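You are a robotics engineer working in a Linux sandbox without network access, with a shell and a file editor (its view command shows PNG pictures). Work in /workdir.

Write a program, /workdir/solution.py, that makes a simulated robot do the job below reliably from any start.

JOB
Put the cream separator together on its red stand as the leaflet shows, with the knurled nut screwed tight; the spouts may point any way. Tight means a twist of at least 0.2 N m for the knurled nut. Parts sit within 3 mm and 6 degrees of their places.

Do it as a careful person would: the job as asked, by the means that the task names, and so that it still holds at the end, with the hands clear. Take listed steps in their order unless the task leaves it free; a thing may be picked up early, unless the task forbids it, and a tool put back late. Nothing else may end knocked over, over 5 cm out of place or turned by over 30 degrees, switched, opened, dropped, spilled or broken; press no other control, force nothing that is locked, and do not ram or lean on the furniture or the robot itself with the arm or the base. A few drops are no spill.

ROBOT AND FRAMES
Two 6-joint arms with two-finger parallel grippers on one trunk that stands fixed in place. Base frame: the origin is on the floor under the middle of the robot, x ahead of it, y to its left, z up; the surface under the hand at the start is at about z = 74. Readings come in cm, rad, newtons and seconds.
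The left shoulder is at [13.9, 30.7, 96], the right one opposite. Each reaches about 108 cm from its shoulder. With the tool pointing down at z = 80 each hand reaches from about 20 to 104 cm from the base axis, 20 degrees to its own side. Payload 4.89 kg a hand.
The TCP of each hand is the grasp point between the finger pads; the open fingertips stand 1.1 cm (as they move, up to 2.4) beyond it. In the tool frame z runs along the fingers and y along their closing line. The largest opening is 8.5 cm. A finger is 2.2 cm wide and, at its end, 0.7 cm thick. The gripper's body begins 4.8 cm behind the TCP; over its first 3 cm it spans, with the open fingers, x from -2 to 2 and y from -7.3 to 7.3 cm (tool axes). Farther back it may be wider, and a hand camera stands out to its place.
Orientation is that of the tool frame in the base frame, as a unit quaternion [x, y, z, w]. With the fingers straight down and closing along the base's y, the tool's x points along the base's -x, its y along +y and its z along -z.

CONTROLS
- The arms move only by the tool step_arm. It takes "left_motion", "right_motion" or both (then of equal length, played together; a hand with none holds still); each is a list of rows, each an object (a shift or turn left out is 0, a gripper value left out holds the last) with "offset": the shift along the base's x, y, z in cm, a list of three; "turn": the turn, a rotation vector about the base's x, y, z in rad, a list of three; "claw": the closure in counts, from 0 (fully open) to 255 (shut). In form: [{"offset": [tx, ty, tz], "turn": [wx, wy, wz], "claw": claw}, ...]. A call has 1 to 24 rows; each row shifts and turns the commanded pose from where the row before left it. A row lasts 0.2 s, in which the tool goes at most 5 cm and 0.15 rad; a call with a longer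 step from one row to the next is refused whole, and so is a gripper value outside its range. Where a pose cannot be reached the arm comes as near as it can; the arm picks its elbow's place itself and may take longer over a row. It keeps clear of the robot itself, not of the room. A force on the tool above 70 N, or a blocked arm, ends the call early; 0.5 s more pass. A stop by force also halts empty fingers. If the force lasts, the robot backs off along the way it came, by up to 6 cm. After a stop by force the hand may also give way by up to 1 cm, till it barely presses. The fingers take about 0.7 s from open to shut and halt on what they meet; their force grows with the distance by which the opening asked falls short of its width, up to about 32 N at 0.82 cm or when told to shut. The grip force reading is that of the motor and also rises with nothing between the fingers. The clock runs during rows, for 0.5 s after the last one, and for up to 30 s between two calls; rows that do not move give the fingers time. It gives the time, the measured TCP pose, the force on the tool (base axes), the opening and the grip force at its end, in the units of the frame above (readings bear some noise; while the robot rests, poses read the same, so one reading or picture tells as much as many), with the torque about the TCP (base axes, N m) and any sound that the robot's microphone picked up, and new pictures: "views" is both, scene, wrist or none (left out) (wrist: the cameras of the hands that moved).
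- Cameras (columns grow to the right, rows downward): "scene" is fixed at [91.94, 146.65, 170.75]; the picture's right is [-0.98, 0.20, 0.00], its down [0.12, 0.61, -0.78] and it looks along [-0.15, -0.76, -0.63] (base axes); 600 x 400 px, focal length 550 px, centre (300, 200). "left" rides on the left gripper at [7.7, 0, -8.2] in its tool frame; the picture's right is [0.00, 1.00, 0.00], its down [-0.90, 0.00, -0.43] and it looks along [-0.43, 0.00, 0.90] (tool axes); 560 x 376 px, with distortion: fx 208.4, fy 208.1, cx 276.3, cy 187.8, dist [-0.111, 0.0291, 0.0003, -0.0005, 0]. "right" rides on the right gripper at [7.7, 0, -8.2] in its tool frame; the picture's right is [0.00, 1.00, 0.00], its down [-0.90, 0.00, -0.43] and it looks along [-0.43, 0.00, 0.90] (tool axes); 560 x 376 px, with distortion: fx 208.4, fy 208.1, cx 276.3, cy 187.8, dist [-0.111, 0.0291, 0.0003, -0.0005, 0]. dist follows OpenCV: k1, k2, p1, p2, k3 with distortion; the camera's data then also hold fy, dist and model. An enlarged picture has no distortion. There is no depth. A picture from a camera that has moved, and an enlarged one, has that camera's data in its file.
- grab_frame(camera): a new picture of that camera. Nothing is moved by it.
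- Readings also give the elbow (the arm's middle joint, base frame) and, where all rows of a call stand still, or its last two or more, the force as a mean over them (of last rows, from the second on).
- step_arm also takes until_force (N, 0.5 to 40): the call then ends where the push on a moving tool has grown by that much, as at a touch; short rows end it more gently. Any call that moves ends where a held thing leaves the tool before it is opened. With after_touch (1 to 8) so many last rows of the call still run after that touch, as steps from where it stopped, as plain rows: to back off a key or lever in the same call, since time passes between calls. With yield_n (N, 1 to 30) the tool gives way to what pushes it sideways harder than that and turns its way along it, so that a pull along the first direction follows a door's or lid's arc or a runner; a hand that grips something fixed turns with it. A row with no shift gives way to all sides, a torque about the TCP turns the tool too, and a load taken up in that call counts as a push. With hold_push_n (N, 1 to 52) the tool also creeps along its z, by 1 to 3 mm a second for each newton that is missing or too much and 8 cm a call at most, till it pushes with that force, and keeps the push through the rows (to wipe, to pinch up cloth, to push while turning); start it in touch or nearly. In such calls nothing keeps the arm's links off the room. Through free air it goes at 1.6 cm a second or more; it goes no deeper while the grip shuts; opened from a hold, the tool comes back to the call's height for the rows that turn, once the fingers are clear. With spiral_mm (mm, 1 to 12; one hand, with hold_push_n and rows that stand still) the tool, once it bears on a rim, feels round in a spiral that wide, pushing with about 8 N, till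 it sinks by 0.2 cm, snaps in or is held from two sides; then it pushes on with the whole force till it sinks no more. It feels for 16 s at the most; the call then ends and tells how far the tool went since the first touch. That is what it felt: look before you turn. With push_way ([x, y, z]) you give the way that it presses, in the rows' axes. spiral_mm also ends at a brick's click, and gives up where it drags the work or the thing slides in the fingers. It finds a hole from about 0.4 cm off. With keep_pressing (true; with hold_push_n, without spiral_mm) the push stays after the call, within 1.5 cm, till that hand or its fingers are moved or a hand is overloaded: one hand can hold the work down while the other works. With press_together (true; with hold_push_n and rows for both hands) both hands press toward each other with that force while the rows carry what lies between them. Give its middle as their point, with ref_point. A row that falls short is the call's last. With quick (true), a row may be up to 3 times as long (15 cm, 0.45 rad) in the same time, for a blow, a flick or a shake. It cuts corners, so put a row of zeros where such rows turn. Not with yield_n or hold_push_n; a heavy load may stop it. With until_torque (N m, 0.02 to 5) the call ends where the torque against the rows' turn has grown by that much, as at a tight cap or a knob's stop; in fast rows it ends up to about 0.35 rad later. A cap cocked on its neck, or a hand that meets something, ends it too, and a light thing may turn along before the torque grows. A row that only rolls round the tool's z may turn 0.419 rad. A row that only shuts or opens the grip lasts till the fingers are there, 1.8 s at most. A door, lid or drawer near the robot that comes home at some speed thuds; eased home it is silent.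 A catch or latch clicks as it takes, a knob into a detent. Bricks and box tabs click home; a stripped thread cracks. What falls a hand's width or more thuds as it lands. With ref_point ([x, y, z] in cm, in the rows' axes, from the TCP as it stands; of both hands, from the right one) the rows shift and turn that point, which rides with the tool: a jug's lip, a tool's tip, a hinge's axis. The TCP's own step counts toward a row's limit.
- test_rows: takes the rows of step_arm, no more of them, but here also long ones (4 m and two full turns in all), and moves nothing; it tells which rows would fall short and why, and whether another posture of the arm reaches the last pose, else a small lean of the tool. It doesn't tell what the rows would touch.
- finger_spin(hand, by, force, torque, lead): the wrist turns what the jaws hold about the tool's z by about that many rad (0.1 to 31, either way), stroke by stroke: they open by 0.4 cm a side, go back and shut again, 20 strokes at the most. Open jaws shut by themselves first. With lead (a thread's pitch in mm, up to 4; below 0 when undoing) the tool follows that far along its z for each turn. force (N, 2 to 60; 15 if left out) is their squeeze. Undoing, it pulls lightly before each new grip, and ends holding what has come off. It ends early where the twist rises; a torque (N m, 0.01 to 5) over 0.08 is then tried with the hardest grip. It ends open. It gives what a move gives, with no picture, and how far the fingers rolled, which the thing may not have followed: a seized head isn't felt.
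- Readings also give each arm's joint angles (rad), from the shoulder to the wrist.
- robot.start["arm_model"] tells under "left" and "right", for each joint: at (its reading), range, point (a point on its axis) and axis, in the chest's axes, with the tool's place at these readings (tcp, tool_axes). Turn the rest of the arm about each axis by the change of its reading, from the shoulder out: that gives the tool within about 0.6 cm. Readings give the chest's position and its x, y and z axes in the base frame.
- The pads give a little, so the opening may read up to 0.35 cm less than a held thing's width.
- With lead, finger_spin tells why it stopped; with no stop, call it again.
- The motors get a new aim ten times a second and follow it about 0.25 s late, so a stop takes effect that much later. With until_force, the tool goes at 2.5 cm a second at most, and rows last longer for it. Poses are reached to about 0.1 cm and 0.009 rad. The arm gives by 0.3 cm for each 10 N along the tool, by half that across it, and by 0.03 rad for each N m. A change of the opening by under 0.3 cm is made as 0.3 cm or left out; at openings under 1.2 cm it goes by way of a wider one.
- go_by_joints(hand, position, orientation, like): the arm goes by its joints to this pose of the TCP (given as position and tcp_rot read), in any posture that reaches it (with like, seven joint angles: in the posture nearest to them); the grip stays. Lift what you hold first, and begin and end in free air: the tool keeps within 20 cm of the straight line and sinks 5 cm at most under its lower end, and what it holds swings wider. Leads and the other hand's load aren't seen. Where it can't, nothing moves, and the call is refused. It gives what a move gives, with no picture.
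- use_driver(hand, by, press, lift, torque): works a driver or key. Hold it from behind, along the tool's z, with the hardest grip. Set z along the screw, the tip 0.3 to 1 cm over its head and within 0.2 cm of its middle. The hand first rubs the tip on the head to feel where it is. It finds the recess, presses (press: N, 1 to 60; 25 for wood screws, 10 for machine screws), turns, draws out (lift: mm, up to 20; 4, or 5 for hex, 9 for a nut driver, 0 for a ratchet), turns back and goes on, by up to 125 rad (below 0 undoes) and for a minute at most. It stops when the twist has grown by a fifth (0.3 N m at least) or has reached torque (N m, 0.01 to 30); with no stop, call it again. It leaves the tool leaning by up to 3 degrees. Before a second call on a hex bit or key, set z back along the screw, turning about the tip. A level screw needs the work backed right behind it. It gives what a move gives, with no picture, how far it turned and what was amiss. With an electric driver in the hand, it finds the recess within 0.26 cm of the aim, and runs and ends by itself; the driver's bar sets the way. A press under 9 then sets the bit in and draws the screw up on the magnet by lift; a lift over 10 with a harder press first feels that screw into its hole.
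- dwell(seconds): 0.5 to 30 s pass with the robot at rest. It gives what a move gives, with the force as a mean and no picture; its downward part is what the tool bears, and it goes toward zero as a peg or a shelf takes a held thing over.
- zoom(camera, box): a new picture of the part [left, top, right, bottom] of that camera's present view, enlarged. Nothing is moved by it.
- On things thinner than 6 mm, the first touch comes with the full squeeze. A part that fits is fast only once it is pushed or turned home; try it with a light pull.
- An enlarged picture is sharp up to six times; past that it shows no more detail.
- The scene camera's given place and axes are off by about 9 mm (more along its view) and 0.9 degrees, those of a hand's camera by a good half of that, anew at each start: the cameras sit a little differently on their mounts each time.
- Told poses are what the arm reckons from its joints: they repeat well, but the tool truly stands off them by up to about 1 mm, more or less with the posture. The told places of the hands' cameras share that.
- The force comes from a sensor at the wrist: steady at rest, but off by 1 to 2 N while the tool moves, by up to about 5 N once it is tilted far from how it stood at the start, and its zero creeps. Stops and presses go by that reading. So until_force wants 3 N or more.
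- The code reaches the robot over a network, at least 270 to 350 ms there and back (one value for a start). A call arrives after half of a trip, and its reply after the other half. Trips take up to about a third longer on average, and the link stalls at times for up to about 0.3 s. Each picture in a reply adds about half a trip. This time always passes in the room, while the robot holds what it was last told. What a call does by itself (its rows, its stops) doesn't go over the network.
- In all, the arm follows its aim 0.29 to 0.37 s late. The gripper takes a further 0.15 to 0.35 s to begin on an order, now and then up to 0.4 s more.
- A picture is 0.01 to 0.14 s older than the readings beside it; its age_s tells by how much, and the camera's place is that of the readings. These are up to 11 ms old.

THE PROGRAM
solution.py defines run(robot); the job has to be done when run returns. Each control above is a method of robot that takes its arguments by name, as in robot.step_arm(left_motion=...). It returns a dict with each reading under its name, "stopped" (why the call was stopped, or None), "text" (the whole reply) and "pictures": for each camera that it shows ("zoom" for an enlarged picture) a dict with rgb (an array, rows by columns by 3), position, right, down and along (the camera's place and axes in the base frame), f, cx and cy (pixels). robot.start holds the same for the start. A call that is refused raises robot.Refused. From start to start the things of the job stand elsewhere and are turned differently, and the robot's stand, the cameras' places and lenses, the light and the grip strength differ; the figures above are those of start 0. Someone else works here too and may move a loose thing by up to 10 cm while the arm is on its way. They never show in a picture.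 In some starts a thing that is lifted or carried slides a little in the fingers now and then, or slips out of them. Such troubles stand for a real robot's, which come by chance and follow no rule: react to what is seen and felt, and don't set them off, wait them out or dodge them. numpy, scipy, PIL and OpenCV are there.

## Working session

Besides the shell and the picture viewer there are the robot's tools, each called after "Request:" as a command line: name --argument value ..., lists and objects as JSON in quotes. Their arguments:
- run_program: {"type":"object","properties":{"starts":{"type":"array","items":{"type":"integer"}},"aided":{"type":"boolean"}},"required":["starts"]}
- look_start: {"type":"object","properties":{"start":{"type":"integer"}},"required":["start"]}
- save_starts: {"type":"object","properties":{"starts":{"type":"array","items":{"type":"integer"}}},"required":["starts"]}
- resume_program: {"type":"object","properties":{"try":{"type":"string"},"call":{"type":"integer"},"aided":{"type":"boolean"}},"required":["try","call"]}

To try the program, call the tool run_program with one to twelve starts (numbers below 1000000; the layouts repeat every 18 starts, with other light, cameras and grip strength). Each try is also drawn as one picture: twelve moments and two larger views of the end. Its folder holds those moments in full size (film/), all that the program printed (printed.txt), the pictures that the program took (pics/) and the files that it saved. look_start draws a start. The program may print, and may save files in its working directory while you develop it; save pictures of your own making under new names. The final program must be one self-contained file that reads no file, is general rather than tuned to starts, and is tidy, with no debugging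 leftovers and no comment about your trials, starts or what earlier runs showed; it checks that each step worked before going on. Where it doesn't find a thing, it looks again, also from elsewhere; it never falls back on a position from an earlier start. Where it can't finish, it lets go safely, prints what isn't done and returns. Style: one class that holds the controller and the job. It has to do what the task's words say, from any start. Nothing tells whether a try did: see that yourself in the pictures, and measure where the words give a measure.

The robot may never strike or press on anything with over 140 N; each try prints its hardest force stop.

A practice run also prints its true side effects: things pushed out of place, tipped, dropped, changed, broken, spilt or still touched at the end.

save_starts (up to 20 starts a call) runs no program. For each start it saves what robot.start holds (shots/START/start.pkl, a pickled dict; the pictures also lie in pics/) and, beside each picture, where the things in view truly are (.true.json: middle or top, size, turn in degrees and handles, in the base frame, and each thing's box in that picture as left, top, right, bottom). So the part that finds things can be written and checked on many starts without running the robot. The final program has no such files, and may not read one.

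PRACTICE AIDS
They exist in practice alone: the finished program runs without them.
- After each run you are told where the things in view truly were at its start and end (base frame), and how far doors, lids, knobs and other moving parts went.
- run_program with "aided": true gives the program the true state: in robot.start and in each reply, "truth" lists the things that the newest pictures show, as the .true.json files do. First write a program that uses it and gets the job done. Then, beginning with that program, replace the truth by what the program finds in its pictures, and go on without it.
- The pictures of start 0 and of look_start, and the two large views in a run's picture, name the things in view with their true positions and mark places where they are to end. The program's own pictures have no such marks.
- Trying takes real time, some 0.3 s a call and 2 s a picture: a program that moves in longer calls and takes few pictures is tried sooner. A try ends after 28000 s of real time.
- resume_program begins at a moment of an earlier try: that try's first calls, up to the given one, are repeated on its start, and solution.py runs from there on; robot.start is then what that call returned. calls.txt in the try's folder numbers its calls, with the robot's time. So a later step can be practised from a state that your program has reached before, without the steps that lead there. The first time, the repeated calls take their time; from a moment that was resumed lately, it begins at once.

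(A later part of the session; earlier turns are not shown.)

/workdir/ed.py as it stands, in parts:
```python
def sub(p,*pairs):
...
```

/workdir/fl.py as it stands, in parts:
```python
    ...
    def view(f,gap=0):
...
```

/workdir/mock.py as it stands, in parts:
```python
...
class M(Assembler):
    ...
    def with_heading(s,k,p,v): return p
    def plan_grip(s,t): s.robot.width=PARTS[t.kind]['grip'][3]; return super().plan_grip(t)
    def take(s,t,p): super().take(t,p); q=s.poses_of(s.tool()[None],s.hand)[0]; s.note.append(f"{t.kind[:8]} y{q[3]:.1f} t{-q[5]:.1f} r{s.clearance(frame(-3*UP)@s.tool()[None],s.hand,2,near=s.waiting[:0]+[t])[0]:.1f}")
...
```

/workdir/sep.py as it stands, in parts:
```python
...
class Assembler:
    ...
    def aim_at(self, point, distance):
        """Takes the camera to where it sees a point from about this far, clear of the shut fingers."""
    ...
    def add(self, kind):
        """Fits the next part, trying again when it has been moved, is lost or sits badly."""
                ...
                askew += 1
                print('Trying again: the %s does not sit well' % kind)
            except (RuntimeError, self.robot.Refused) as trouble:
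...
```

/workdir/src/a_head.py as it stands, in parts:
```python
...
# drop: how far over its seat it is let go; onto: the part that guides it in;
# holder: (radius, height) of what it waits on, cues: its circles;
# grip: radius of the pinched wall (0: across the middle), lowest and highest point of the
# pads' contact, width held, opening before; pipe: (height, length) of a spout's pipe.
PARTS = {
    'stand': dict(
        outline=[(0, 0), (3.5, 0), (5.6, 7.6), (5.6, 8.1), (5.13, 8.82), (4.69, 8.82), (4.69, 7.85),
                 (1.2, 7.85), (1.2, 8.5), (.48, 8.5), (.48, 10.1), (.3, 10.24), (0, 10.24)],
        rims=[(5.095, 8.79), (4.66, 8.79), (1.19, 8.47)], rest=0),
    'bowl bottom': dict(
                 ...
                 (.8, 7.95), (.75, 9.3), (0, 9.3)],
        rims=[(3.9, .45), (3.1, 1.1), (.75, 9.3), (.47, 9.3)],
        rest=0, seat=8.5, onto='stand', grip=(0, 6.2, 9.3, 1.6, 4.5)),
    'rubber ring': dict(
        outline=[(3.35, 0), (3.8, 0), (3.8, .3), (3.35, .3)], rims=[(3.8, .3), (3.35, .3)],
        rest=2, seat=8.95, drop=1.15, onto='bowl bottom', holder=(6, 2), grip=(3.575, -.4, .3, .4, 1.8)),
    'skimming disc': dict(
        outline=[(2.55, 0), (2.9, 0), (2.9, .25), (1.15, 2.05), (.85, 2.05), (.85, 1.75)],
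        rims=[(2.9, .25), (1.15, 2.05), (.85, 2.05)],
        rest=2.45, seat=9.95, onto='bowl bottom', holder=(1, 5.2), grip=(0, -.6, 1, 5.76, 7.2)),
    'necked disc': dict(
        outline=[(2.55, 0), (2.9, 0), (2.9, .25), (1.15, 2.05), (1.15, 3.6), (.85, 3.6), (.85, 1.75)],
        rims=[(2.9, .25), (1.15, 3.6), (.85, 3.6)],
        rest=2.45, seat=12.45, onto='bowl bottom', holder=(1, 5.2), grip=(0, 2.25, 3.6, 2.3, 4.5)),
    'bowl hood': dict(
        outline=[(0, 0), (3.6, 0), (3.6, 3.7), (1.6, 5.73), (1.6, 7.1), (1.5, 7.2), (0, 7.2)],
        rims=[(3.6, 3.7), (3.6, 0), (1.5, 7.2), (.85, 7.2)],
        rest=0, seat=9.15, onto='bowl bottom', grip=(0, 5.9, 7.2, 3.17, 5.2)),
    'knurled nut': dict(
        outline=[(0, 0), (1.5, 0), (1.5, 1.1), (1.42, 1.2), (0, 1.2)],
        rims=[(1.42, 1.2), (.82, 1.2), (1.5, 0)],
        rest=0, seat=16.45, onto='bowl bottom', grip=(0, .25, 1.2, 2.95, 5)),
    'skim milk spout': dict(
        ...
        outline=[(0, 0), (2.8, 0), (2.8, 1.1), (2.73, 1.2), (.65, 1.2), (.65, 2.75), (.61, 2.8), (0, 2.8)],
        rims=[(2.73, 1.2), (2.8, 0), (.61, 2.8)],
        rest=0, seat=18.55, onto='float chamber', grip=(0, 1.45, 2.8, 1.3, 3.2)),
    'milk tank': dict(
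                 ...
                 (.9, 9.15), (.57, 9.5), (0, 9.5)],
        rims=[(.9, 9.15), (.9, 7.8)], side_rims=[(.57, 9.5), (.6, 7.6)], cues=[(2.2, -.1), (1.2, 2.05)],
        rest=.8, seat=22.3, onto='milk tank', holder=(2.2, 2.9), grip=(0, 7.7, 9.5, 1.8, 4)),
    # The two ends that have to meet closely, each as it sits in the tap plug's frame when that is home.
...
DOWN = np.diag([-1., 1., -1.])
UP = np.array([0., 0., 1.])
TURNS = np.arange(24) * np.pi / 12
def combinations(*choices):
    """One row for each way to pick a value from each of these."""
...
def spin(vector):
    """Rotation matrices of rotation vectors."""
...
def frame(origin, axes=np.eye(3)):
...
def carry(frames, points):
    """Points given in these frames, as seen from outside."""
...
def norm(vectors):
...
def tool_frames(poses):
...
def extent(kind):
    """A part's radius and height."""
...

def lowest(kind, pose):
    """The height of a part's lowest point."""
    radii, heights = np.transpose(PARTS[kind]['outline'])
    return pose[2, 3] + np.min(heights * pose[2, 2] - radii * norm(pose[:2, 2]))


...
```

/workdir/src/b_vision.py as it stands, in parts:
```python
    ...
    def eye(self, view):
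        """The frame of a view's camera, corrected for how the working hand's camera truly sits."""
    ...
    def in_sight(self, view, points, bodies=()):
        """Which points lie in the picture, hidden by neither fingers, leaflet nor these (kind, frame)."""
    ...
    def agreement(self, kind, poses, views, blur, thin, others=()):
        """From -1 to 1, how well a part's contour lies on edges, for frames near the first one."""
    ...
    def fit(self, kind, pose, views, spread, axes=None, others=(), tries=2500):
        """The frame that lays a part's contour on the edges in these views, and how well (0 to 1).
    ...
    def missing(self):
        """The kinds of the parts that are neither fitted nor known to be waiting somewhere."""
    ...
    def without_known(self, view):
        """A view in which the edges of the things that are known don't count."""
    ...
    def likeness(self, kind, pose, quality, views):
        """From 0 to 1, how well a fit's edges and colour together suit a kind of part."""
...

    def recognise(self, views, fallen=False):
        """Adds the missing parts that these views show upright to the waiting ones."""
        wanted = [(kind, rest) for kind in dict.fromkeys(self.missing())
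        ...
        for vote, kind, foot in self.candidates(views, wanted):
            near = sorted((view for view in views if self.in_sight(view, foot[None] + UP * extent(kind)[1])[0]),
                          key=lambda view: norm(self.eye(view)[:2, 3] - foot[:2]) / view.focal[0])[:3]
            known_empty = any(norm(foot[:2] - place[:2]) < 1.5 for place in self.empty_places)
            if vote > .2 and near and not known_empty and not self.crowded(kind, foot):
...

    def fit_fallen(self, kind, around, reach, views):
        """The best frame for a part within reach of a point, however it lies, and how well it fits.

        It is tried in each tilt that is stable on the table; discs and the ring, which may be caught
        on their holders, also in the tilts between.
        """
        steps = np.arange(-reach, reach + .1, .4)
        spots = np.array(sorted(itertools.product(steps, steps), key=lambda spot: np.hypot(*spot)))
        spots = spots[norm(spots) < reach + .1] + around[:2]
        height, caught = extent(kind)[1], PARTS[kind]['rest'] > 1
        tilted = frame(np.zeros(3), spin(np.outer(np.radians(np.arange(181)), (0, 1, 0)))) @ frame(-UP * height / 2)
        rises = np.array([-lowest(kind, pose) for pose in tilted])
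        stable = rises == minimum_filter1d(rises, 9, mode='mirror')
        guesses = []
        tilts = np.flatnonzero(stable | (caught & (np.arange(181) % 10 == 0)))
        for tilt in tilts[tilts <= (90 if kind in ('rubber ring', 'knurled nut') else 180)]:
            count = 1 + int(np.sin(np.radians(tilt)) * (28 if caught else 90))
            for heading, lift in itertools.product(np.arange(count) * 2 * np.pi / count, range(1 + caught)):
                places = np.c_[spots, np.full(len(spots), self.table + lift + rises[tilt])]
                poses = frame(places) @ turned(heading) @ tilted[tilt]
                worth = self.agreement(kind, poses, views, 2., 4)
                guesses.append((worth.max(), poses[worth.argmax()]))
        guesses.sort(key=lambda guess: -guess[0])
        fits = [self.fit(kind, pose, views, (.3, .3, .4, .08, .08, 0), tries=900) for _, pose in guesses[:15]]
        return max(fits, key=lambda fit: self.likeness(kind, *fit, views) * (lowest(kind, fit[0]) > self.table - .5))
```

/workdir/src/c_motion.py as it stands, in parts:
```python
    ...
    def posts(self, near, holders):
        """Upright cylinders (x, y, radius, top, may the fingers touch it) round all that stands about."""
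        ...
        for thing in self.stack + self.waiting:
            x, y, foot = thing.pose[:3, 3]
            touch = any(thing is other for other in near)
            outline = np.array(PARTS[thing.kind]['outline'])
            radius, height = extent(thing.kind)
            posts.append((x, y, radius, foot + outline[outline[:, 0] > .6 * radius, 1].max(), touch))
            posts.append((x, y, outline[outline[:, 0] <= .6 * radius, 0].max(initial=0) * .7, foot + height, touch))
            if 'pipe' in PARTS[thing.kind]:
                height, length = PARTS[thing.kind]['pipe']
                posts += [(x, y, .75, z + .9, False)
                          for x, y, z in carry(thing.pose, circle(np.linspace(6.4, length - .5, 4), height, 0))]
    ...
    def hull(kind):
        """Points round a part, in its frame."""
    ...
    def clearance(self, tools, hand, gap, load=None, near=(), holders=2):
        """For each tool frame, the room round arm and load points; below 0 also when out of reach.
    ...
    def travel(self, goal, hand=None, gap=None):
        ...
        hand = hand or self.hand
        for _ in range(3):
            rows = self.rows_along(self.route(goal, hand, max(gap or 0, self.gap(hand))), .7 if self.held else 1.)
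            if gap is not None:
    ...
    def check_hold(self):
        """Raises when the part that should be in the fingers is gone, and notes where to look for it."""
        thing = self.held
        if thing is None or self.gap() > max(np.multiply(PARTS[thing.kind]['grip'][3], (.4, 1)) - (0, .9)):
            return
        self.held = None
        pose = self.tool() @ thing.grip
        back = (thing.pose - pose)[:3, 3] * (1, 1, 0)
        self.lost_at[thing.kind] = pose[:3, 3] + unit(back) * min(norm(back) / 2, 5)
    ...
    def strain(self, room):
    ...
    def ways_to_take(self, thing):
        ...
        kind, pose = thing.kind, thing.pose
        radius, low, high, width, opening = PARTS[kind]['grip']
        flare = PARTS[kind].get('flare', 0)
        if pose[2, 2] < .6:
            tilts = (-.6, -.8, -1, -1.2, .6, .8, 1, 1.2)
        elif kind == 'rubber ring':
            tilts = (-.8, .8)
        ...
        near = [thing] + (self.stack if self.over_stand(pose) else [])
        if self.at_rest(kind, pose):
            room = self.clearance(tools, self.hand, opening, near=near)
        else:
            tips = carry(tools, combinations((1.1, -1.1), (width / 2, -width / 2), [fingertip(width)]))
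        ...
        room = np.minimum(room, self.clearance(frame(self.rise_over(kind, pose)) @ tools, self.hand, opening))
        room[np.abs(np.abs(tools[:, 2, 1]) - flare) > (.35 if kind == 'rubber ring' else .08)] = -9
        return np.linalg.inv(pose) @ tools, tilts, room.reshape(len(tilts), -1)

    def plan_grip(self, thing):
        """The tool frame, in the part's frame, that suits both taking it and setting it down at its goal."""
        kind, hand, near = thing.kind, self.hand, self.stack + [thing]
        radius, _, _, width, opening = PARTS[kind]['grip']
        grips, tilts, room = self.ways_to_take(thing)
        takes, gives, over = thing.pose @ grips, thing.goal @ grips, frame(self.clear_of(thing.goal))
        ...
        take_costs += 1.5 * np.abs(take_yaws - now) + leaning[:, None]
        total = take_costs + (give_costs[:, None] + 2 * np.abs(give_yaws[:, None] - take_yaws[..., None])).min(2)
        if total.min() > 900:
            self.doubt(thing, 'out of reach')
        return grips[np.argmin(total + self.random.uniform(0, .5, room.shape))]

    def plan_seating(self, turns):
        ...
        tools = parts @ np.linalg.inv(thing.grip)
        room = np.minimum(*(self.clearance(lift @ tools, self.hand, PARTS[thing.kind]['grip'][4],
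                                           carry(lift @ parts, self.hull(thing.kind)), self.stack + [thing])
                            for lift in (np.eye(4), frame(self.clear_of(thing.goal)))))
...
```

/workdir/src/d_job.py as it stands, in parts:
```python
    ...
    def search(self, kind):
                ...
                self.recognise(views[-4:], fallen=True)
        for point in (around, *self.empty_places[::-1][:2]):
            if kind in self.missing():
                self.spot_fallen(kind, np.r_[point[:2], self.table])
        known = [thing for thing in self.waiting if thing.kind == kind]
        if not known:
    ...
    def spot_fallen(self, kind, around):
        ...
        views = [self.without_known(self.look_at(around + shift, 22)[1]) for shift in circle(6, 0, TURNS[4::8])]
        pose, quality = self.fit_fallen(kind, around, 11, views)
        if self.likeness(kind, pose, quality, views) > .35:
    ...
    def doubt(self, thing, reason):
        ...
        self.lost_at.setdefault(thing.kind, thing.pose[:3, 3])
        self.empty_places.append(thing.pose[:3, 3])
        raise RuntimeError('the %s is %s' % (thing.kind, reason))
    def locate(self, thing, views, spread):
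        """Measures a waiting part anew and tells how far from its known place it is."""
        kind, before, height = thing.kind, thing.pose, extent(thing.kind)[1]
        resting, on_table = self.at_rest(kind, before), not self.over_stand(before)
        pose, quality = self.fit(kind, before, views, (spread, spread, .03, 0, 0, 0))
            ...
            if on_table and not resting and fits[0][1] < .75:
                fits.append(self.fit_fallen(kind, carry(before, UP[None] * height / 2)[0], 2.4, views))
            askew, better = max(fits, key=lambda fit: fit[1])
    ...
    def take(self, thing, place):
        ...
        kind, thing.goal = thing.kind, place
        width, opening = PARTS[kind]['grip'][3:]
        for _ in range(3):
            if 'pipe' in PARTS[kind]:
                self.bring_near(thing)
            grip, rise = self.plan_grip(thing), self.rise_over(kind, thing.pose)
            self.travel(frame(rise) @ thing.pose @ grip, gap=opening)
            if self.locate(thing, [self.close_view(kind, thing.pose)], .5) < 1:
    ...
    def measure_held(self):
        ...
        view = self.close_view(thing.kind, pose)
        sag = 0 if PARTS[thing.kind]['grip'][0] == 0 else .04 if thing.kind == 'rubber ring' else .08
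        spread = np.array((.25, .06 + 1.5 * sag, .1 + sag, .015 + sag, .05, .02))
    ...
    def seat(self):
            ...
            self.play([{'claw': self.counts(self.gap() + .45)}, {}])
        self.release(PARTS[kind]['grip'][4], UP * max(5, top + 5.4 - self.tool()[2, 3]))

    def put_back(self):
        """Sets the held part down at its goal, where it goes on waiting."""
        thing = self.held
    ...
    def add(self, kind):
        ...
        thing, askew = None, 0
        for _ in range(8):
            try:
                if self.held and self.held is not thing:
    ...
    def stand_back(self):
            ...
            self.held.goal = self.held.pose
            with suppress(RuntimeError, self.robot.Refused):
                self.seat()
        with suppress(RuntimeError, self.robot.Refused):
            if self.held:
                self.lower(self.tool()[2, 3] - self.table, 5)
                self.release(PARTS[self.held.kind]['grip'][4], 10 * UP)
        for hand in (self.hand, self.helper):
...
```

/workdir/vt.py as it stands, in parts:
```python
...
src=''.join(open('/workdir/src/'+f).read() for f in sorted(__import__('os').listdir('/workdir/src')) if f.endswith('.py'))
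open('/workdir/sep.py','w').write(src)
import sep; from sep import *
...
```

```bash
cd /workdir && cp -r src src_v1 && cat ed.py && cat > e1.py <<'E'
from ed import *
H,V,M,J=('src/'+f for f in ('a_head.py','b_vision.py','c_motion.py','d_job.py'))
sub(H,"""# holder: (radius, height) of what it waits on, cues: its circles;
""","""# holder: (radius, height) of what it waits on, cues: its circles;
# lies: the tilts, in degrees, in which it may come to rest after a fall;
""",
"""        rims=[(3.9, .45), (3.1, 1.1), (.75, 9.3), (.47, 9.3)],
""","""        rims=[(3.9, .45), (3.1, 1.1), (.75, 9.3), (.47, 9.3)], lies=(12, 110),
""",
"rims=[(3.8, .3), (3.35, .3)],\n","rims=[(3.8, .3), (3.35, .3)], lies=range(10, 91, 10),\n",
"rims=[(2.9, .25), (1.15, 2.05), (.85, 2.05)],\n","rims=[(2.9, .25), (1.15, 2.05), (.85, 2.05)], lies=range(10, 181, 10),\n",
"rims=[(2.9, .25), (1.15, 3.6), (.85, 3.6)],\n","rims=[(2.9, .25), (1.15, 3.6), (.85, 3.6)], lies=range(10, 181, 10),\n",
"rims=[(3.6, 3.7), (3.6, 0), (1.5, 7.2), (.85, 7.2)],\n","rims=[(3.6, 3.7), (3.6, 0), (1.5, 7.2), (.85, 7.2)], lies=(12, 90, 120, 180),\n",
"rims=[(1.42, 1.2), (.82, 1.2), (1.5, 0)],\n","rims=[(1.42, 1.2), (.82, 1.2), (1.5, 0)], lies=(20, 45, 70, 90),\n",
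"rims=[(2.73, 1.2), (2.8, 0), (.61, 2.8)],\n","rims=[(2.73, 1.2), (2.8, 0), (.61, 2.8)], lies=(15, 143, 180),\n",
"cues=[(2.2, -.1), (1.2, 2.05)],\n        rest=.8, seat=22.3, onto='milk tank', holder=(2.2, 2.9), grip=(0, 7.7, 9.5, 1.8, 4)),",
"cues=[(2.2, -.1), (1.2, 2.05)],\n        lies=(87.5,), rest=.8, seat=22.3, onto='milk tank', holder=(2.2, 2.9), grip=(0, 7.7, 9.5, 1.8, 4)),",
'''def lowest(kind, pose):
    """The height of a part's lowest point."""
    radii, heights = np.transpose(PARTS[kind]['outline'])
    return pose[2, 3] + np.min(heights * pose[2, 2] - radii * norm(pose[:2, 2]))
''','''def middle_of(kind, pose):
    return pose[..., :3, 3] + pose[..., :3, 2] * extent(kind)[1] / 2


def lowest(kind, pose):
    """The height of a part's lowest point."""
    radii, heights = np.transpose(PARTS[kind]['outline'])
    return pose[..., 2, 3] + np.min(heights * pose[..., 2, 2:3] - radii * norm(pose[..., None, :2, 2]), -1)


def laid(kind, axes):
    """Frames with these axes for a part that rests on the level of the origin, its middle over it."""
    poses = frame(-axes[..., 2] * extent(kind)[1] / 2, axes)
    poses[..., 2, 3] -= lowest(kind, poses)
    return poses


def hold_for(kind, pose):
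    """A part's grip as in PARTS; one that lies on its head is taken across its foot instead."""
    width = 2 * extent(kind)[0]
    return (0, -.6, 1, width, min(width + 1.4, 8.5)) if pose[2, 2] < -.42 else PARTS[kind]['grip']
''')
sub(V,"""            near = sorted((view for view in views if self.in_sight(view, foot[None] + UP * extent(kind)[1])[0]),
                          key=lambda view: norm(self.eye(view)[:2, 3] - foot[:2]) / view.focal[0])[:3]
""","""            near = self.best_views(views, foot + UP * extent(kind)[1])
""",
'''    def recognise(self, views, fallen=False):
''','''    def best_views(self, views, point, bodies=()):
        """Of the views that see a point, the three from most nearly above it."""
        return sorted((view for view in views if self.in_sight(view, point[None], bodies)[0]),
                      key=lambda view: norm(self.eye(view)[:2, 3] - point[:2]) / view.focal[0])[:3]

    def recognise(self, views, fallen=False):
''')
s=open(V).read(); i=s.index("    def fit_fallen(")
open(V,'w').write(s[:i]+'''    def fit_fallen(self, kind, around, reach, views):
        """The best frame for a part within reach of a point, however it lies, and how well it fits."""
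        steps = np.arange(-reach, reach + .1, .4)
        spots = np.array(sorted(itertools.product(steps, steps, [0]), key=lambda spot: np.hypot(*spot[:2])))
        spots = spots[norm(spots) < reach + .1] + (*around[:2], self.table)
        guesses = []
        for tilt in np.radians([0, *PARTS[kind].get('lies', (10, 20, 30))]):
            count = 1 + int(np.sin(tilt) * 9 * max(extent(kind)))
            for heading, lift in itertools.product(np.arange(count) * 2 * np.pi / count, (0, 1)):
                poses = frame(spots + lift * UP) @ laid(kind, spin(heading * UP) @ spin([0, tilt, 0]))
                worth = self.agreement(kind, poses, views, 2., 4)
                guesses.append((worth.max(), poses[worth.argmax()]))
        guesses.sort(key=lambda guess: -guess[0])
        fits = [self.fit(kind, pose, views, (.3, .3, .4, .08, .08, 0), tries=900) for _, pose in guesses[:15]]
        return max(fits, key=lambda fit: self.likeness(kind, *fit, views) * (lowest(kind, fit[0]) > self.table - .5))

    def suspects(self, kind, views):
        """The places all over the table where these views show something most like a fallen part."""
        views, found = [self.without_known(view) for view in views], []
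        for point in carry(self.leaflet, combinations(range(-45, 61, 15), range(-45, 16, 15), [0])):
            near = self.best_views(views, point, self.bodies())
            if len(near) > 1:
                pose, quality = self.fit_fallen(kind, point, 11, near)
                place = middle_of(kind, pose)
                doubts = sum(norm(place[:2] - other[:2]) < 2 for other in self.empty_places)
                found.append((self.likeness(kind, pose, quality, near) * .8 ** doubts, place))
        places = []
        for _, place in sorted(found, key=lambda entry: -entry[0]):
            if all(norm(place - other) > 4 for other in places):
                places.append(place)
        return places[:4]
''')
sub(M,"""            x, y, foot = thing.pose[:3, 3]
            touch = any(thing is other for other in near)
            outline = np.array(PARTS[thing.kind]['outline'])
            radius, height = extent(thing.kind)
            posts.append((x, y, radius, foot + outline[outline[:, 0] > .6 * radius, 1].max(), touch))
            posts.append((x, y, outline[outline[:, 0] <= .6 * radius, 0].max(initial=0) * .7, foot + height, touch))
""","""            touch = any(thing is other for other in near)
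            radii, heights = np.transpose(PARTS[thing.kind]['outline'])
            body = radii > .6 * radii.max()
            levels = [(radii.max(), heights[body].max()), (radii[~body].max(initial=0) * .7, heights.max())]
            for radius, height in levels + [(radii.max(), 0)] * int(thing.pose[2, 2] < .95):
                x, y, z = carry(thing.pose, height * UP[None])[0]
                posts.append((x, y, radius, z + radius * norm(thing.pose[:2, 2]), touch))
""",
"np.multiply(PARTS[thing.kind]['grip'][3], (.4, 1))","np.multiply(thing.hold[3], (.4, 1))",
"""        radius, low, high, width, opening = PARTS[kind]['grip']
        flare = PARTS[kind].get('flare', 0)
        if pose[2, 2] < .6:
            tilts = (-.6, -.8, -1, -1.2, .6, .8, 1, 1.2)
""","""        radius, low, high, width, opening = hold_for(kind, pose)
        flare = PARTS[kind].get('flare', 0)
        if pose[2, 2] < .6:
            tilts = np.outer((1, -1), np.arange(.45, np.arccos(max(pose[2, 2], -1)) + .2, .15)).ravel()
""",
"""        if self.at_rest(kind, pose):
            room = self.clearance(tools, self.hand, opening, near=near)
""","""        if 'holder' in PARTS[kind] and self.at_rest(kind, pose):
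            room = self.clearance(tools, self.hand, opening, near=near)
""",
"""        room[np.abs(np.abs(tools[:, 2, 1]) - flare) > (.35 if kind == 'rubber ring' else .08)] = -9
""","""        skewed = np.abs(np.abs(tools[:, 2, 1]) - flare) > (.35 if kind == 'rubber ring' else .08)
        room[skewed | (tools[:, 2, 2] > -.3)] = -9
""",
'''        """The tool frame, in the part's frame, that suits both taking it and setting it down at its goal."""
        kind, hand, near = thing.kind, self.hand, self.stack + [thing]
        radius, _, _, width, opening = PARTS[kind]['grip']
''','''        """The best tool frame in a part's frame for taking it, and whether it can go to its goal in that grip."""
        kind, hand, near = thing.kind, self.hand, self.stack + [thing]
        radius, _, _, width, opening = thing.hold
''',
"""        total = take_costs + (give_costs[:, None] + 2 * np.abs(give_yaws[:, None] - take_yaws[..., None])).min(2)
        if total.min() > 900:
            self.doubt(thing, 'out of reach')
        return grips[np.argmin(total + self.random.uniform(0, .5, room.shape))]
""","""        give_costs = (give_costs[:, None] + 2 * np.abs(give_yaws[:, None] - take_yaws[..., None])).min(2)
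        give_costs[(np.abs(tilts) > 1.1) | (thing.hold != PARTS[kind]['grip'])] = 999
        total = take_costs + np.minimum(give_costs, 200)
        if total.min() > 900:
            self.doubt(thing, 'out of reach')
        best = np.argmin(total + self.random.uniform(0, .5, room.shape))
        return grips[best], give_costs.flat[best] < 200
""",
"""self.clearance(lift @ tools, self.hand, PARTS[thing.kind]['grip'][4],
""","""self.clearance(lift @ tools, self.hand, thing.hold[4],
""")
open(M,'a').write('''
    def plan_laying(self):
        """The frame in which the held part is best let go over free table, and whether it will stand there.

        It is turned as far upright as the arm allows. Where it would not tip onto its foot, it is laid
        as it lay before, with room for a tilted hand at its top end.
        """
        thing, (radius, height) = self.held, extent(self.held.kind)
        turns, tilts, lifts = combinations(TURNS[::2], np.arange(-12, 13) * .1, (.3, 1.3, 2.3)).T
        axes = spin(np.outer(turns, UP)) @ spin(np.outer(tilts, (0, 1, 0))) @ DOWN @ thing.grip[:3, :3]
        leans, headings = np.arccos(np.clip(axes[:, 2, 2], -1, 1)), np.arctan2(axes[:, 1, 2], axes[:, 0, 2])
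        stands = leans < np.arctan(2.2 * radius / height) - .25
        costs = 8 * lifts + np.where(stands, 30 * leans, 100 + 200 * np.abs(leans - np.arccos(thing.pose[2, 2])))
        found = []
        for first, second in itertools.combinations_with_replacement(self.homes.values(), 2):
            spot = np.r_[(first + second)[:2, 3] / 2, self.table]
            if all(norm(spot[:2] - holder[:2]) > 10 for holder in self.holders):
                parts = frame(spot + np.outer(lifts, UP)) @ laid(thing.kind, axes)
                tools = parts @ np.linalg.inv(thing.grip)
                again = tool_frames(np.c_[tools[:, :3, 3], headings, 0 * tilts, 0 * tilts + .75])
                room = self.clearance(tools, self.hand, thing.hold[4], carry(parts, self.hull(thing.kind)), [thing])
                total = costs + self.strain(room) + .1 * norm(spot - self.tool()[:3, 3])
                total += ~stands * np.minimum(self.strain(self.clearance(again, self.hand, 4, near=[thing])), 99)
                found.append((total.min(), parts[total.argmin()], stands[total.argmin()]))
        cost, part, stands = min(found, key=lambda entry: entry[0], default=(999, None, None))
        if cost > 900:
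            raise LookupError('there is no room to lay the %s down' % thing.kind)
        return part, stands
''')
sub(J,"""        for point in (around, *self.empty_places[::-1][:2]):
            if kind in self.missing():
                self.spot_fallen(kind, np.r_[point[:2], self.table])
""","""        for point in self.suspects(kind, views) if kind in self.missing() else ():
            if kind in self.missing():
                self.spot_fallen(kind, np.r_[point[:2], self.table])
""",
"self.fit_fallen(kind, around, 11, views)","self.fit_fallen(kind, around, 4, views)",
"self.empty_places.append(thing.pose[:3, 3])","self.empty_places.append(middle_of(thing.kind, thing.pose))",
"""        kind, before, height = thing.kind, thing.pose, extent(thing.kind)[1]
""","""        kind, before = thing.kind, thing.pose
""",
"carry(before, UP[None] * height / 2)[0], 2.4, views)","middle_of(kind, before), 2.4, views)",
"""        width, opening = PARTS[kind]['grip'][3:]
        for _ in range(3):
""","""        for _ in range(3):
""",
"""            grip, rise = self.plan_grip(thing), self.rise_over(kind, thing.pose)
""","""            thing.hold, rise = hold_for(kind, thing.pose), self.rise_over(kind, thing.pose)
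            width, opening = thing.hold[3:]
            grip, thing.direct = self.plan_grip(thing)
""",
"""PARTS[thing.kind]['grip'][0] == 0 else""","""thing.hold[0] == 0 else""",
"""        thing = self.held
        kind, seat, over = thing.kind, thing.goal, self.clear_of(thing.goal)
""","""        thing = self.held
        if not thing.direct:
            self.lay_down()
            raise RuntimeError('the %s was laid down, to take it in a better grip' % thing.kind)
        kind, seat, over = thing.kind, thing.goal, self.clear_of(thing.goal)
""",
"self.release(PARTS[kind]['grip'][4], UP * max(5,","self.release(thing.hold[4], UP * max(5,",
'''    def put_back(self):
''','''    def lay_down(self):
        """Sets the held part down in free space. If it is left to tip onto its foot, it has to be found anew."""
        thing = self.held
        place, stands = self.plan_laying()
        tool = place @ np.linalg.inv(thing.grip)
        self.travel(frame(4 * UP) @ tool)
        self.lower(4, 5)
        thing.pose, self.lost_at[thing.kind] = self.tool() @ thing.grip, place[:3, 3]
        self.release(thing.hold[4], 4 * (UP - tool[:3, 2]))
        if not stands:
            self.waiting.append(thing)

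    def put_back(self):
''',
"for _ in range(8):\n            try:","for _ in range(12):\n            try:",
"self.release(PARTS[self.held.kind]['grip'][4], 10 * UP)","self.release(self.held.hold[4], 10 * UP)",
"""            with suppress(RuntimeError, self.robot.Refused):
                self.seat()
""","""            with suppress(LookupError, RuntimeError, self.robot.Refused):
                self.seat()
""")
E
python3 e1.py && sed -i "s/def plan_grip(s,t): s.robot.width=PARTS\[t.kind\]\['grip'\]\[3\]/def plan_grip(s,t): s.robot.width=t.hold[3]/" mock.py && python3 mock.py 0 3 | cut -c1-600
```

```text
def sub(p,*pairs):
    s=open(p).read()
    for a,b in zip(pairs[::2],pairs[1::2]):
        assert s.count(a)==1,(p,a,s.count(a))
        s=s.replace(a,b)
    open(p,'w').write(s)
def block(p,start,end,new):
    s=open(p).read(); i=s.index(start); j=s.index(end,i) if end else len(s); open(p,'w').write(s[:i]+new+s[j:])
The separator is put together.
0 t=582 calls=168 cpu=7 bowl bot y-0.7 t-0.0 r6.8|rubber r y-2.3 t-0.8 r3.2|skimming y0.0 t-0.0 r3.9|skimming y0.3 t-0.0 r4.2|skimming y0.0 t-0.0 r3.8|skimming y0.3 t-0.0 r4.3|skimming y-0.3 t-0.0 r4.2|necked d y-0.3 t-0.0 r5.6|bowl hoo y0.0 t-0.0 r3.0|knurled  y0.5 t-0.0 r4.2|HOLD y0.00 t1.2 r1.0|stroke 5.9|skim mil y-2.4 t-0.8 r5.4|cream sp y-0.1 t-0.0 r5.1|float ch y-0.1 t-0.0 r4.6|float y-0.5 t-0.0 r1.6|milk tan y-0.5 t-0.0 r12.4|tap plug y-0.6 t-0.0 r9.5
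The separator is put together.
3 t=671 calls=193 cpu=18 bowl bot y-0.2 t-0.0 r8.3|rubber r y0.2 t-0.8 r1.9|skimming y-0.9 t-0.0 r3.9|skimming y-0.6 t-0.0 r4.2|skimming y-0.9 t-0.0 r3.9|skimming y-0.6 t-0.0 r4.2|skimming y-1.2 t-0.0 r4.3|necked d y-1.2 t-0.0 r5.8|bowl hoo y-0.1 t-0.0 r1.5|knurled  y-0.0 t-0.0 r4.3|HOLD y-1.13 t1.2 r3.2|stroke 5.8|tap plug y-0.1 t-0.0 r10.9|sweep r[ 5.1  3.5  5.2  6.3  8.   9.  10.9] t[[0.32, -0.55], [0.32, -0.55], [0.32, -0.55], [0.32, -0.55], [0.32, -0.55], [0.32, -0.55], [0.32, -0.55]] yaw[-2.6 -2.6 -2.6 -2.6 -2.6 -2.6 -2.6]|SWING ->142|DRAG r3.6 t[ 0.38 -0.53 -0.76] [113.2 -49.3]->[106.2 
```

```bash
cd /workdir && cat > t36.py <<'E'
"""mock: recover fallen parts"""
from t34 import *
import io,contextlib,copy,collections
class F(M):
    def plan_laying(s):
        p,st=super().plan_laying(); s.last=(p,st); s.note.append(f'LAY {p[:2,3].round(0)} lean {np.degrees(np.arccos(p[2,2])):.0f} {st} low {lowest(s.held.kind,p)-74:.1f}'); return p,st
    def lay_down(s):
        k=s.held.kind; t=s.held; super().lay_down(); p,st=s.last
        if st: s.waiting.append(NS(kind=k,pose=frame([*p[:2,3],74])))
        else: t.pose=frame([0,0,74-lowest(k,t.pose)])@t.pose
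    def search(s,kind):
        known=[t for t in s.waiting if t.kind==kind and not (s.at_rest(kind,t.pose) and 'holder' in PARTS[kind])]
        if not known: raise LookupError('gone')
        return known[0]
    def fit_fallen(s,k,a,r,v): return np.eye(4),0
    def press_home(s,p): pass
import t34; t34.M=F
rng=np.random.default_rng(1); N=int(sys.argv[1])
for spec in sys.argv[2:]:
    kind,tilt=spec.split(':'); tilt=int(tilt)
    for n in (8,0,3):
        A0,t=world(n,kind); res=collections.Counter(); bad=[]; st0=A0.robot.st; t0=time.time()
        for P in falls(A0,t,tilt,rng,N):
            A=copy.copy(A0); A.stack=list(A0.stack); A.waiting=list(A0.waiting)+[NS(kind=kind,pose=P)]; A.note=[]; A.lost_at={}; A.empty_places=[]; A.unreached=[]; A.robot.A=A; A.robot.st=st0
            out=io.StringIO()
            with contextlib.redirect_stdout(out):
                try:
                    A.aim_at(P[:3,3],22); A.add(kind); ok=True
                except (LookupError,RuntimeError) as e: ok=False; print(e)
            lays=sum(x.startswith('LAY') for x in A.note); res[ok,lays]+=1
            if not ok or lays>1 or out.getvalue().count('again')>lays: bad.append((ok,carry(np.linalg.inv(A.stack[0].pose@frame([0,0,0],A.leaflet[:3,:3])),middle_of(kind,P)[None])[0,:2].round(0),out.getvalue().replace('Trying again: ','').split('\n')[:3],[x for x in A.note if x.startswith('LAY')][:2]))
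        print(kind,tilt,'layout',n,dict(res),'t %.0f'%(time.time()-t0),flush=True)
        for b in bad[:4]: print('    ',*b)
E
(python3 t36.py 12 'tap plug:87' 'bowl bottom:110' 'bowl hood:90' 'knurled nut:0' > tmp/o1.txt 2>&1 &) ; timeout 560 python3 t36.py 12 'skimming disc:180' 'necked disc:118' 'float:143' 'bowl hood:180' > tmp/o2.txt 2>&1; cat tmp/o1.txt tmp/o2.txt | cut -c1-260
```

```text
tap plug 87 layout 8 {(False, 0): 7, (True, 1): 3, (True, 0): 2} t 41
     False [13.  6.] ['the tap plug is out of reach', 'gone', ''] []
     False [10.  8.] ['the tap plug is out of reach', 'gone', ''] []
     False [13.  3.] ['the tap plug is out of reach', 'gone', ''] []
     False [18.  4.] ['the tap plug is out of reach', 'gone', ''] []
tap plug 87 layout 0 {(False, 0): 5, (True, 1): 3, (True, 0): 4} t 41
     False [12. -4.] ['the tap plug is out of reach', 'gone', ''] []
     False [25.  3.] ['the tap plug is out of reach', 'gone', ''] []
     False [-0.  7.] ['the tap plug is out of reach', 'gone', ''] []
     False [21.  5.] ['the tap plug is out of reach', 'gone', ''] []
tap plug 87 layout 3 {(True, 0): 2, (False, 0): 7, (True, 1): 3} t 39
     False [30. 17.] ['the tap plug is out of reach', 'gone', ''] []
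     False [43. 10.] ['the tap plug is out of reach', 'gone', ''] []
     False [-7. 10.] ['the tap plug is out of reach', 'gone', ''] []
     False [46. 16.] ['the tap plug is out of reach', 'gone', ''] []
bowl bottom 110 layout 8 {(False, 0): 4, (True, 1): 4, (True, 0): 4} t 49
     False [ 20. -15.] ['the bowl bottom is out of reach', 'gone', ''] []
     False [16.  9.] ['the bowl bottom is out of reach', 'gone', ''] []
     False [  5. -10.] ['the bowl bottom is out of reach', 'gone', ''] []
     False [10. -6.] ['the bowl bottom is out of reach', 'gone', ''] []
bowl bottom 110 layout 0 {(False, 0): 5, (True, 1): 4, (True, 0): 3} t 51
     False [-4. -8.] ['the bowl bottom is out of reach', 'gone', ''] []
     False [ 6. -8.] ['the bowl bottom is out of reach', 'gone', ''] []
     False [ 8. -9.] ['the bowl bottom is out of reach', 'gone', ''] []
     False [ -3. -14.] ['the bowl bottom is out of reach', 'gone', ''] []
bowl bottom 110 layout 3 {(True, 1): 2, (True, 0): 4, (False, 1): 3, (False, 0): 3} t 216
     False [ 14. -13.] ['   UNREACH right [ 62.71 -13.18  89.38] [-1.6]', '   UNREACH right [ 63.79 -12.56  91.2 ] [-3.12]', 'the bowl bottom was laid down, to take it in a better grip'] ['LAY [ 62. -13.] lean 26 True low 0.3']
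     False [11. -5.] ['the bowl bottom is out of reach', 'gone', ''] []
     False [ 14. -11.] ['   UNREACH right [ 62.71 -13.18  89.38] [-1.6]', '   UNREACH right [ 63.79 -12.56  91.2 ] [-3.12]', 'the bowl bottom was laid down, to take it in a better grip'] ['LAY [ 62. -13.] lean 26 True low 0.3']
     False [ 18. -14.] ['the bowl bottom is out of reach', 'gone', ''] []
bowl hood 90 layout 8 {(True, 1): 3, (True, 0): 5, (False, 0): 4} t 38
     False [ 5. 11.] ['the bowl hood is out of reach', 'gone', ''] []
     False [-3. 11.] ['the bowl hood is out of reach', 'gone', ''] []
     False [11.  2.] ['the bowl hood is out of reach', 'gone', ''] []
     False [11.  8.] ['the bowl hood is out of reach', 'gone', ''] []
bowl hood 90 layout 0 {(True, 0): 9, (False, 0): 3} t 18
     False [11.  7.] ['the bowl hood is out of reach', 'gone', ''] []
     False [10.  5.] ['the bowl hood is out of reach', 'gone', ''] []
     False [ 8. 10.] ['the bowl hood is out of reach', 'gone', ''] []
bowl hood 90 layout 3 {(True, 1): 1, (True, 0): 6, (False, 0): 5} t 20
     False [12.  4.] ['the bowl hood is out of reach', 'gone', ''] []
     False [ 6. 11.] ['the bowl hood is out of reach', 'gone', ''] []
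     False [ 9. 11.] ['the bowl hood is out of reach', 'gone', ''] []
     False [15.  9.] ['the bowl hood is out of reach', 'gone', ''] []
knurled nut 0 layout 8 {(True, 0): 7, (False, 0): 5} t 4
     False [9. 5.] ['the knurled nut is out of reach', 'gone', ''] []
     False [3. 8.] ['the knurled nut is out of reach', 'gone', ''] []
     False [ 8. -2.] ['the knurled nut is out of reach', 'gone', ''] []
     False [ 8. 11.] ['the knurled nut is out of reach', 'gone', ''] []
knurled nut 0 layout 0 {(True, 0): 8, (False, 0): 4} t 5
     False [10.  4.] ['the knurled nut is out of reach', 'gone', ''] []
     False [10.  5.] ['the knurled nut is out of reach', 'gone', ''] []
     False [ 4. 12.] ['the knurled nut is out of reach', 'gone', ''] []
     False [ 8. 11.] ['the knurled nut is out of reach', 'gone', ''] []
knurled nut 0 layout 3 {(True, 0): 10, (False, 0): 2} t 5
     False [2. 9.] ['the knurled nut is out of reach', 'gone', ''] []
     False [ 9. 10.] ['the knurled nut is out of reach', 'gone', ''] []
/workdir/sep.py:1048: RuntimeWarning: invalid value encountered in arccos
  costs = 8 * lifts + np.where(stands, 30 * leans, 100 + 200 * np.abs(leans - np.arccos(thing.pose[2, 2])))
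```

```bash
cd /workdir && pkill -f t36.py; python3 - <<'E'
from ed import *
H,V,M,J=('src/'+f for f in ('a_head.py','b_vision.py','c_motion.py','d_job.py'))
sub(H,'''def middle_of(''','''def tilt_of(pose):
    return np.arccos(np.clip(pose[..., 2, 2], -1, 1))


def middle_of(''')
sub(M,"np.arccos(max(pose[2, 2], -1))","tilt_of(pose)",
"leans, headings = np.arccos(np.clip(axes[:, 2, 2], -1, 1)), np","leans, headings = tilt_of(axes), np",
"np.arccos(thing.pose[2, 2])","tilt_of(thing.pose)")
E
cat > t37.py <<'E'
"""map of where a fallen part has a grip (take only)"""
from t34 import *
kind,tilt,n=sys.argv[1],int(sys.argv[2]),int(sys.argv[3])
A,t=world(n,kind); S=A.stack[0].pose@frame([0,0,0],A.leaflet[:3,:3]); print('leaflet',(np.linalg.inv(S)@A.leaflet)[:2,3],'home',(np.linalg.inv(S)@t.pose)[:2,3],'holders',[carry(np.linalg.inv(S),np.array([[*h[:2],74]]))[0,:2].round().tolist() for h in A.holders])
xs=range(-8,50,3); print('    ',''.join(f'{x:3d}' for x in xs))
for y in range(20,-25,-3):
    row=''
    for x in xs:
        ok=0
        for h in range(1 if tilt in(0,180) else 6):
            P=S@frame([x,y,0])@laid(kind,spin(UP*(h*1.047+.2))@spin([0,np.radians(tilt),0]))
            th=NS(kind=kind,pose=P); A.waiting.append(th); ok+=A.ways_to_take(th)[2].max()>.3; A.forget(th)
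        row+=f'{ok:3d}' if ok else '  .'
    print(f'{y:4d}',row,flush=True)
E
(python3 t37.py 'knurled nut' 0 8 > tmp/o1.txt &); timeout 500 python3 t37.py 'tap plug' 87 8; cat tmp/o1.txt
```

```text
leaflet [-2.  15.4] home [37.27  8.01] holders [[27.0, 11.0], [26.0, -11.0], [35.0, -11.0], [43.0, -11.0], [26.0, -2.0], [35.0, -2.0], [43.0, -3.0], [37.0, 8.0]]
      -8 -5 -2  1  4  7 10 13 16 19 22 25 28 31 34 37 40 43 46 49
  20   .  .  .  .  .  .  .  .  .  1  .  2  4  3  4  6  6  6  6  6
  17   .  .  .  .  .  .  .  .  .  .  2  4  6  6  4  4  6  6  6  6
  14   .  .  .  .  .  .  1  1  .  1  3  4  6  6  5  3  6  4  6  6
  11   1  .  .  .  .  .  1  1  .  2  3  6  6  6  6  3  6  6  6  6
   8   1  .  .  .  .  1  2  2  2  2  6  6  6  6  6  4  6  6  6  6
   5   1  .  .  .  .  1  2  2  3  4  4  6  6  6  4  4  6  6  6  6
   2   1  .  .  .  .  1  2  2  3  6  4  3  4  4  4  6  6  6  6  6
  -1   1  .  .  .  .  1  2  2  4  6  6  6  4  6  6  6  6  6  6  6
  -4   2  .  .  .  .  2  2  3  4  6  6  6  6  6  6  6  6  6  6  6
  -7   2  2  1  1  1  3  3  3  5  6  6  6  6  6  6  6  6  6  6  6
 -10   3  3  3  2  2  3  3  3  6  6  6  6  6  6  6  6  6  6  6  6
 -13   4  3  3  4  4  4  3  5  6  6  6  6  6  6  6  6  6  6  6  6
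 -16   5  3  4  4  4  5  5  6  6  6  6  6  6  6  6  6  6  6  6  6
 -19   6  6  6  6  6  6  6  6  6  6  6  6  6  6  6  6  6  6  6  6
 -22   6  6  6  6  6  6  6  6  6  6  6  6  6  6  6  6  6  6  6  6Traceback (most recent call last):
  File "/workdir/t37.py", line 2, in <module>
    from t34 import *
  File "/workdir/t34.py", line 2, in <module>
    from mock import *
  File "/workdir/mock.py", line 25, in <module>
    class M(Assembler):
            ^^^^^^^^^
NameError: name 'Assembler' is not defined
```

```bash
cd /workdir && python3 - <<'E'
from ed import *
H,V,M,J=('src/'+f for f in ('a_head.py','b_vision.py','c_motion.py','d_job.py'))
sub(M,"""            tilts = np.outer((1, -1), np.arange(.45, tilt_of(pose) + .2, .15)).ravel()
""","""            past = 1.1 if extent(kind)[0] < width / 2 + .1 else .2     # a wider end would meet the fingers
            tilts = np.outer((1, -1), np.arange(.45, min(tilt_of(pose) + past, np.pi), .15)).ravel()
""",
"""                room = self.clearance(tools, self.hand, thing.hold[4], carry(parts, self.hull(thing.kind)), [thing])
""","""                room = np.minimum(self.clearance(frame(4 * (UP - tools[:, :3, 2])) @ tools, self.hand, opening),
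                                  self.clearance(tools, self.hand, opening, carry(parts, hull), [thing]))
""",
"""        thing, (radius, height) = self.held, extent(self.held.kind)
""","""        thing = self.held
        (radius, height), hull, opening = extent(thing.kind), self.hull(thing.kind), thing.hold[4]
""")
s=open('vt.py').read()
s=s.replace("open('/workdir/sep.py','w').write(src)","if open('/workdir/sep.py').read()!=src: open('/workdir/sep.py','w').write(src)")
open('vt.py','w').write(s)
E
./build.sh; (python3 t37.py 'knurled nut' 0 8 > tmp/o1.txt &); timeout 500 python3 t37.py 'tap plug' 87 8; cat tmp/o1.txt
```

```text
leaflet [-2.  15.4] home [37.27  8.01] holders [[27.0, 11.0], [26.0, -11.0], [35.0, -11.0], [43.0, -11.0], [26.0, -2.0], [35.0, -2.0], [43.0, -3.0], [37.0, 8.0]]
      -8 -5 -2  1  4  7 10 13 16 19 22 25 28 31 34 37 40 43 46 49
  20   .  .  .  .  .  .  .  .  .  1  .  2  4  3  4  6  6  6  6  6
  17   .  .  .  .  .  .  .  .  .  .  2  4  6  6  4  4  6  6  6  6
  14   .  .  .  .  .  .  1  1  .  1  3  4  6  6  5  3  6  4  6  6
  11   1  .  .  .  .  .  1  1  1  3  6  6  6  6  6  3  6  6  6  6
   8   1  .  .  .  .  1  2  2  5  4  6  6  6  6  6  4  6  6  6  6
   5   1  .  .  .  .  1  2  2  5  4  4  6  6  6  4  4  6  6  6  6
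   2   1  .  .  .  .  1  2  2  5  6  4  3  4  4  4  6  6  6  6  6
  -1   1  .  .  .  .  1  2  2  6  6  6  6  4  6  6  6  6  6  6  6
  -4   2  .  .  .  .  2  2  3  6  6  6  6  6  6  6  6  6  6  6  6
  -7   2  2  1  1  1  3  3  3  6  6  6  6  6  6  6  6  6  6  6  6
 -10   3  3  3  2  2  3  3  6  6  6  6  6  6  6  6  6  6  6  6  6
 -13   4  3  3  4  4  4  6  6  6  6  6  6  6  6  6  6  6  6  6  6
 -16   6  6  6  6  6  6  6  6  6  6  6  6  6  6  6  6  6  6  6  6
 -19   6  6  6  6  6  6  6  6  6  6  6  6  6  6  6  6  6  6  6  6
 -22   6  6  6  6  6  6  6  6  6  6  6  6  6  6  6  6  6  6  6  6
leaflet [-2.  15.4] home [39.31 26.2 ] holders [[27.0, 11.0], [26.0, -11.0], [35.0, -11.0], [43.0, -11.0], [26.0, -2.0], [35.0, -2.0], [43.0, -3.0], [37.0, 8.0]]
      -8 -5 -2  1  4  7 10 13 16 19 22 25 28 31 34 37 40 43 46 49
  20   .  .  .  .  .  .  .  .  .  .  1  1  1  1  1  1  1  1  1  1
  17   .  .  .  .  .  .  .  .  .  .  1  1  1  1  1  1  1  1  1  1
  14   1  .  .  .  .  .  .  .  .  1  1  1  1  1  1  1  1  1  1  1
  11   1  1  .  .  .  .  .  1  1  1  1  1  1  1  1  1  1  1  1  1
   8   1  .  .  .  .  .  .  1  1  1  1  1  1  1  1  1  1  1  1  1
   5   .  .  .  .  .  .  .  1  1  1  1  1  1  1  1  1  1  1  1  1
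   2   .  .  .  .  .  .  1  1  1  1  1  1  1  1  1  1  1  1  1  1
  -1   .  .  .  .  .  .  1  1  1  1  1  1  1  1  1  1  1  1  1  1
  -4   .  .  .  .  .  .  1  1  1  1  1  1  1  1  1  1  1  1  1  1
  -7   .  .  .  .  .  1  1  1  1  1  1  1  1  1  1  1  1  1  1  1
 -10   1  .  .  .  1  1  1  1  1  1  1  1  1  1  1  1  1  1  1  1
 -13   1  1  1  1  1  1  1  1  1  1  1  1  1  1  1  1  1  1  1  1
 -16   1  1  1  1  1  1  1  1  1  1  1  1  1  1  1  1  1  1  1  1
 -19   1  1  1  1  1  1  1  1  1  1  1  1  1  1  1  1  1  1  1  1
 -22   1  1  1  1  1  1  1  1  1  1  1  1  1  1  1  1  1  1  1  1
```

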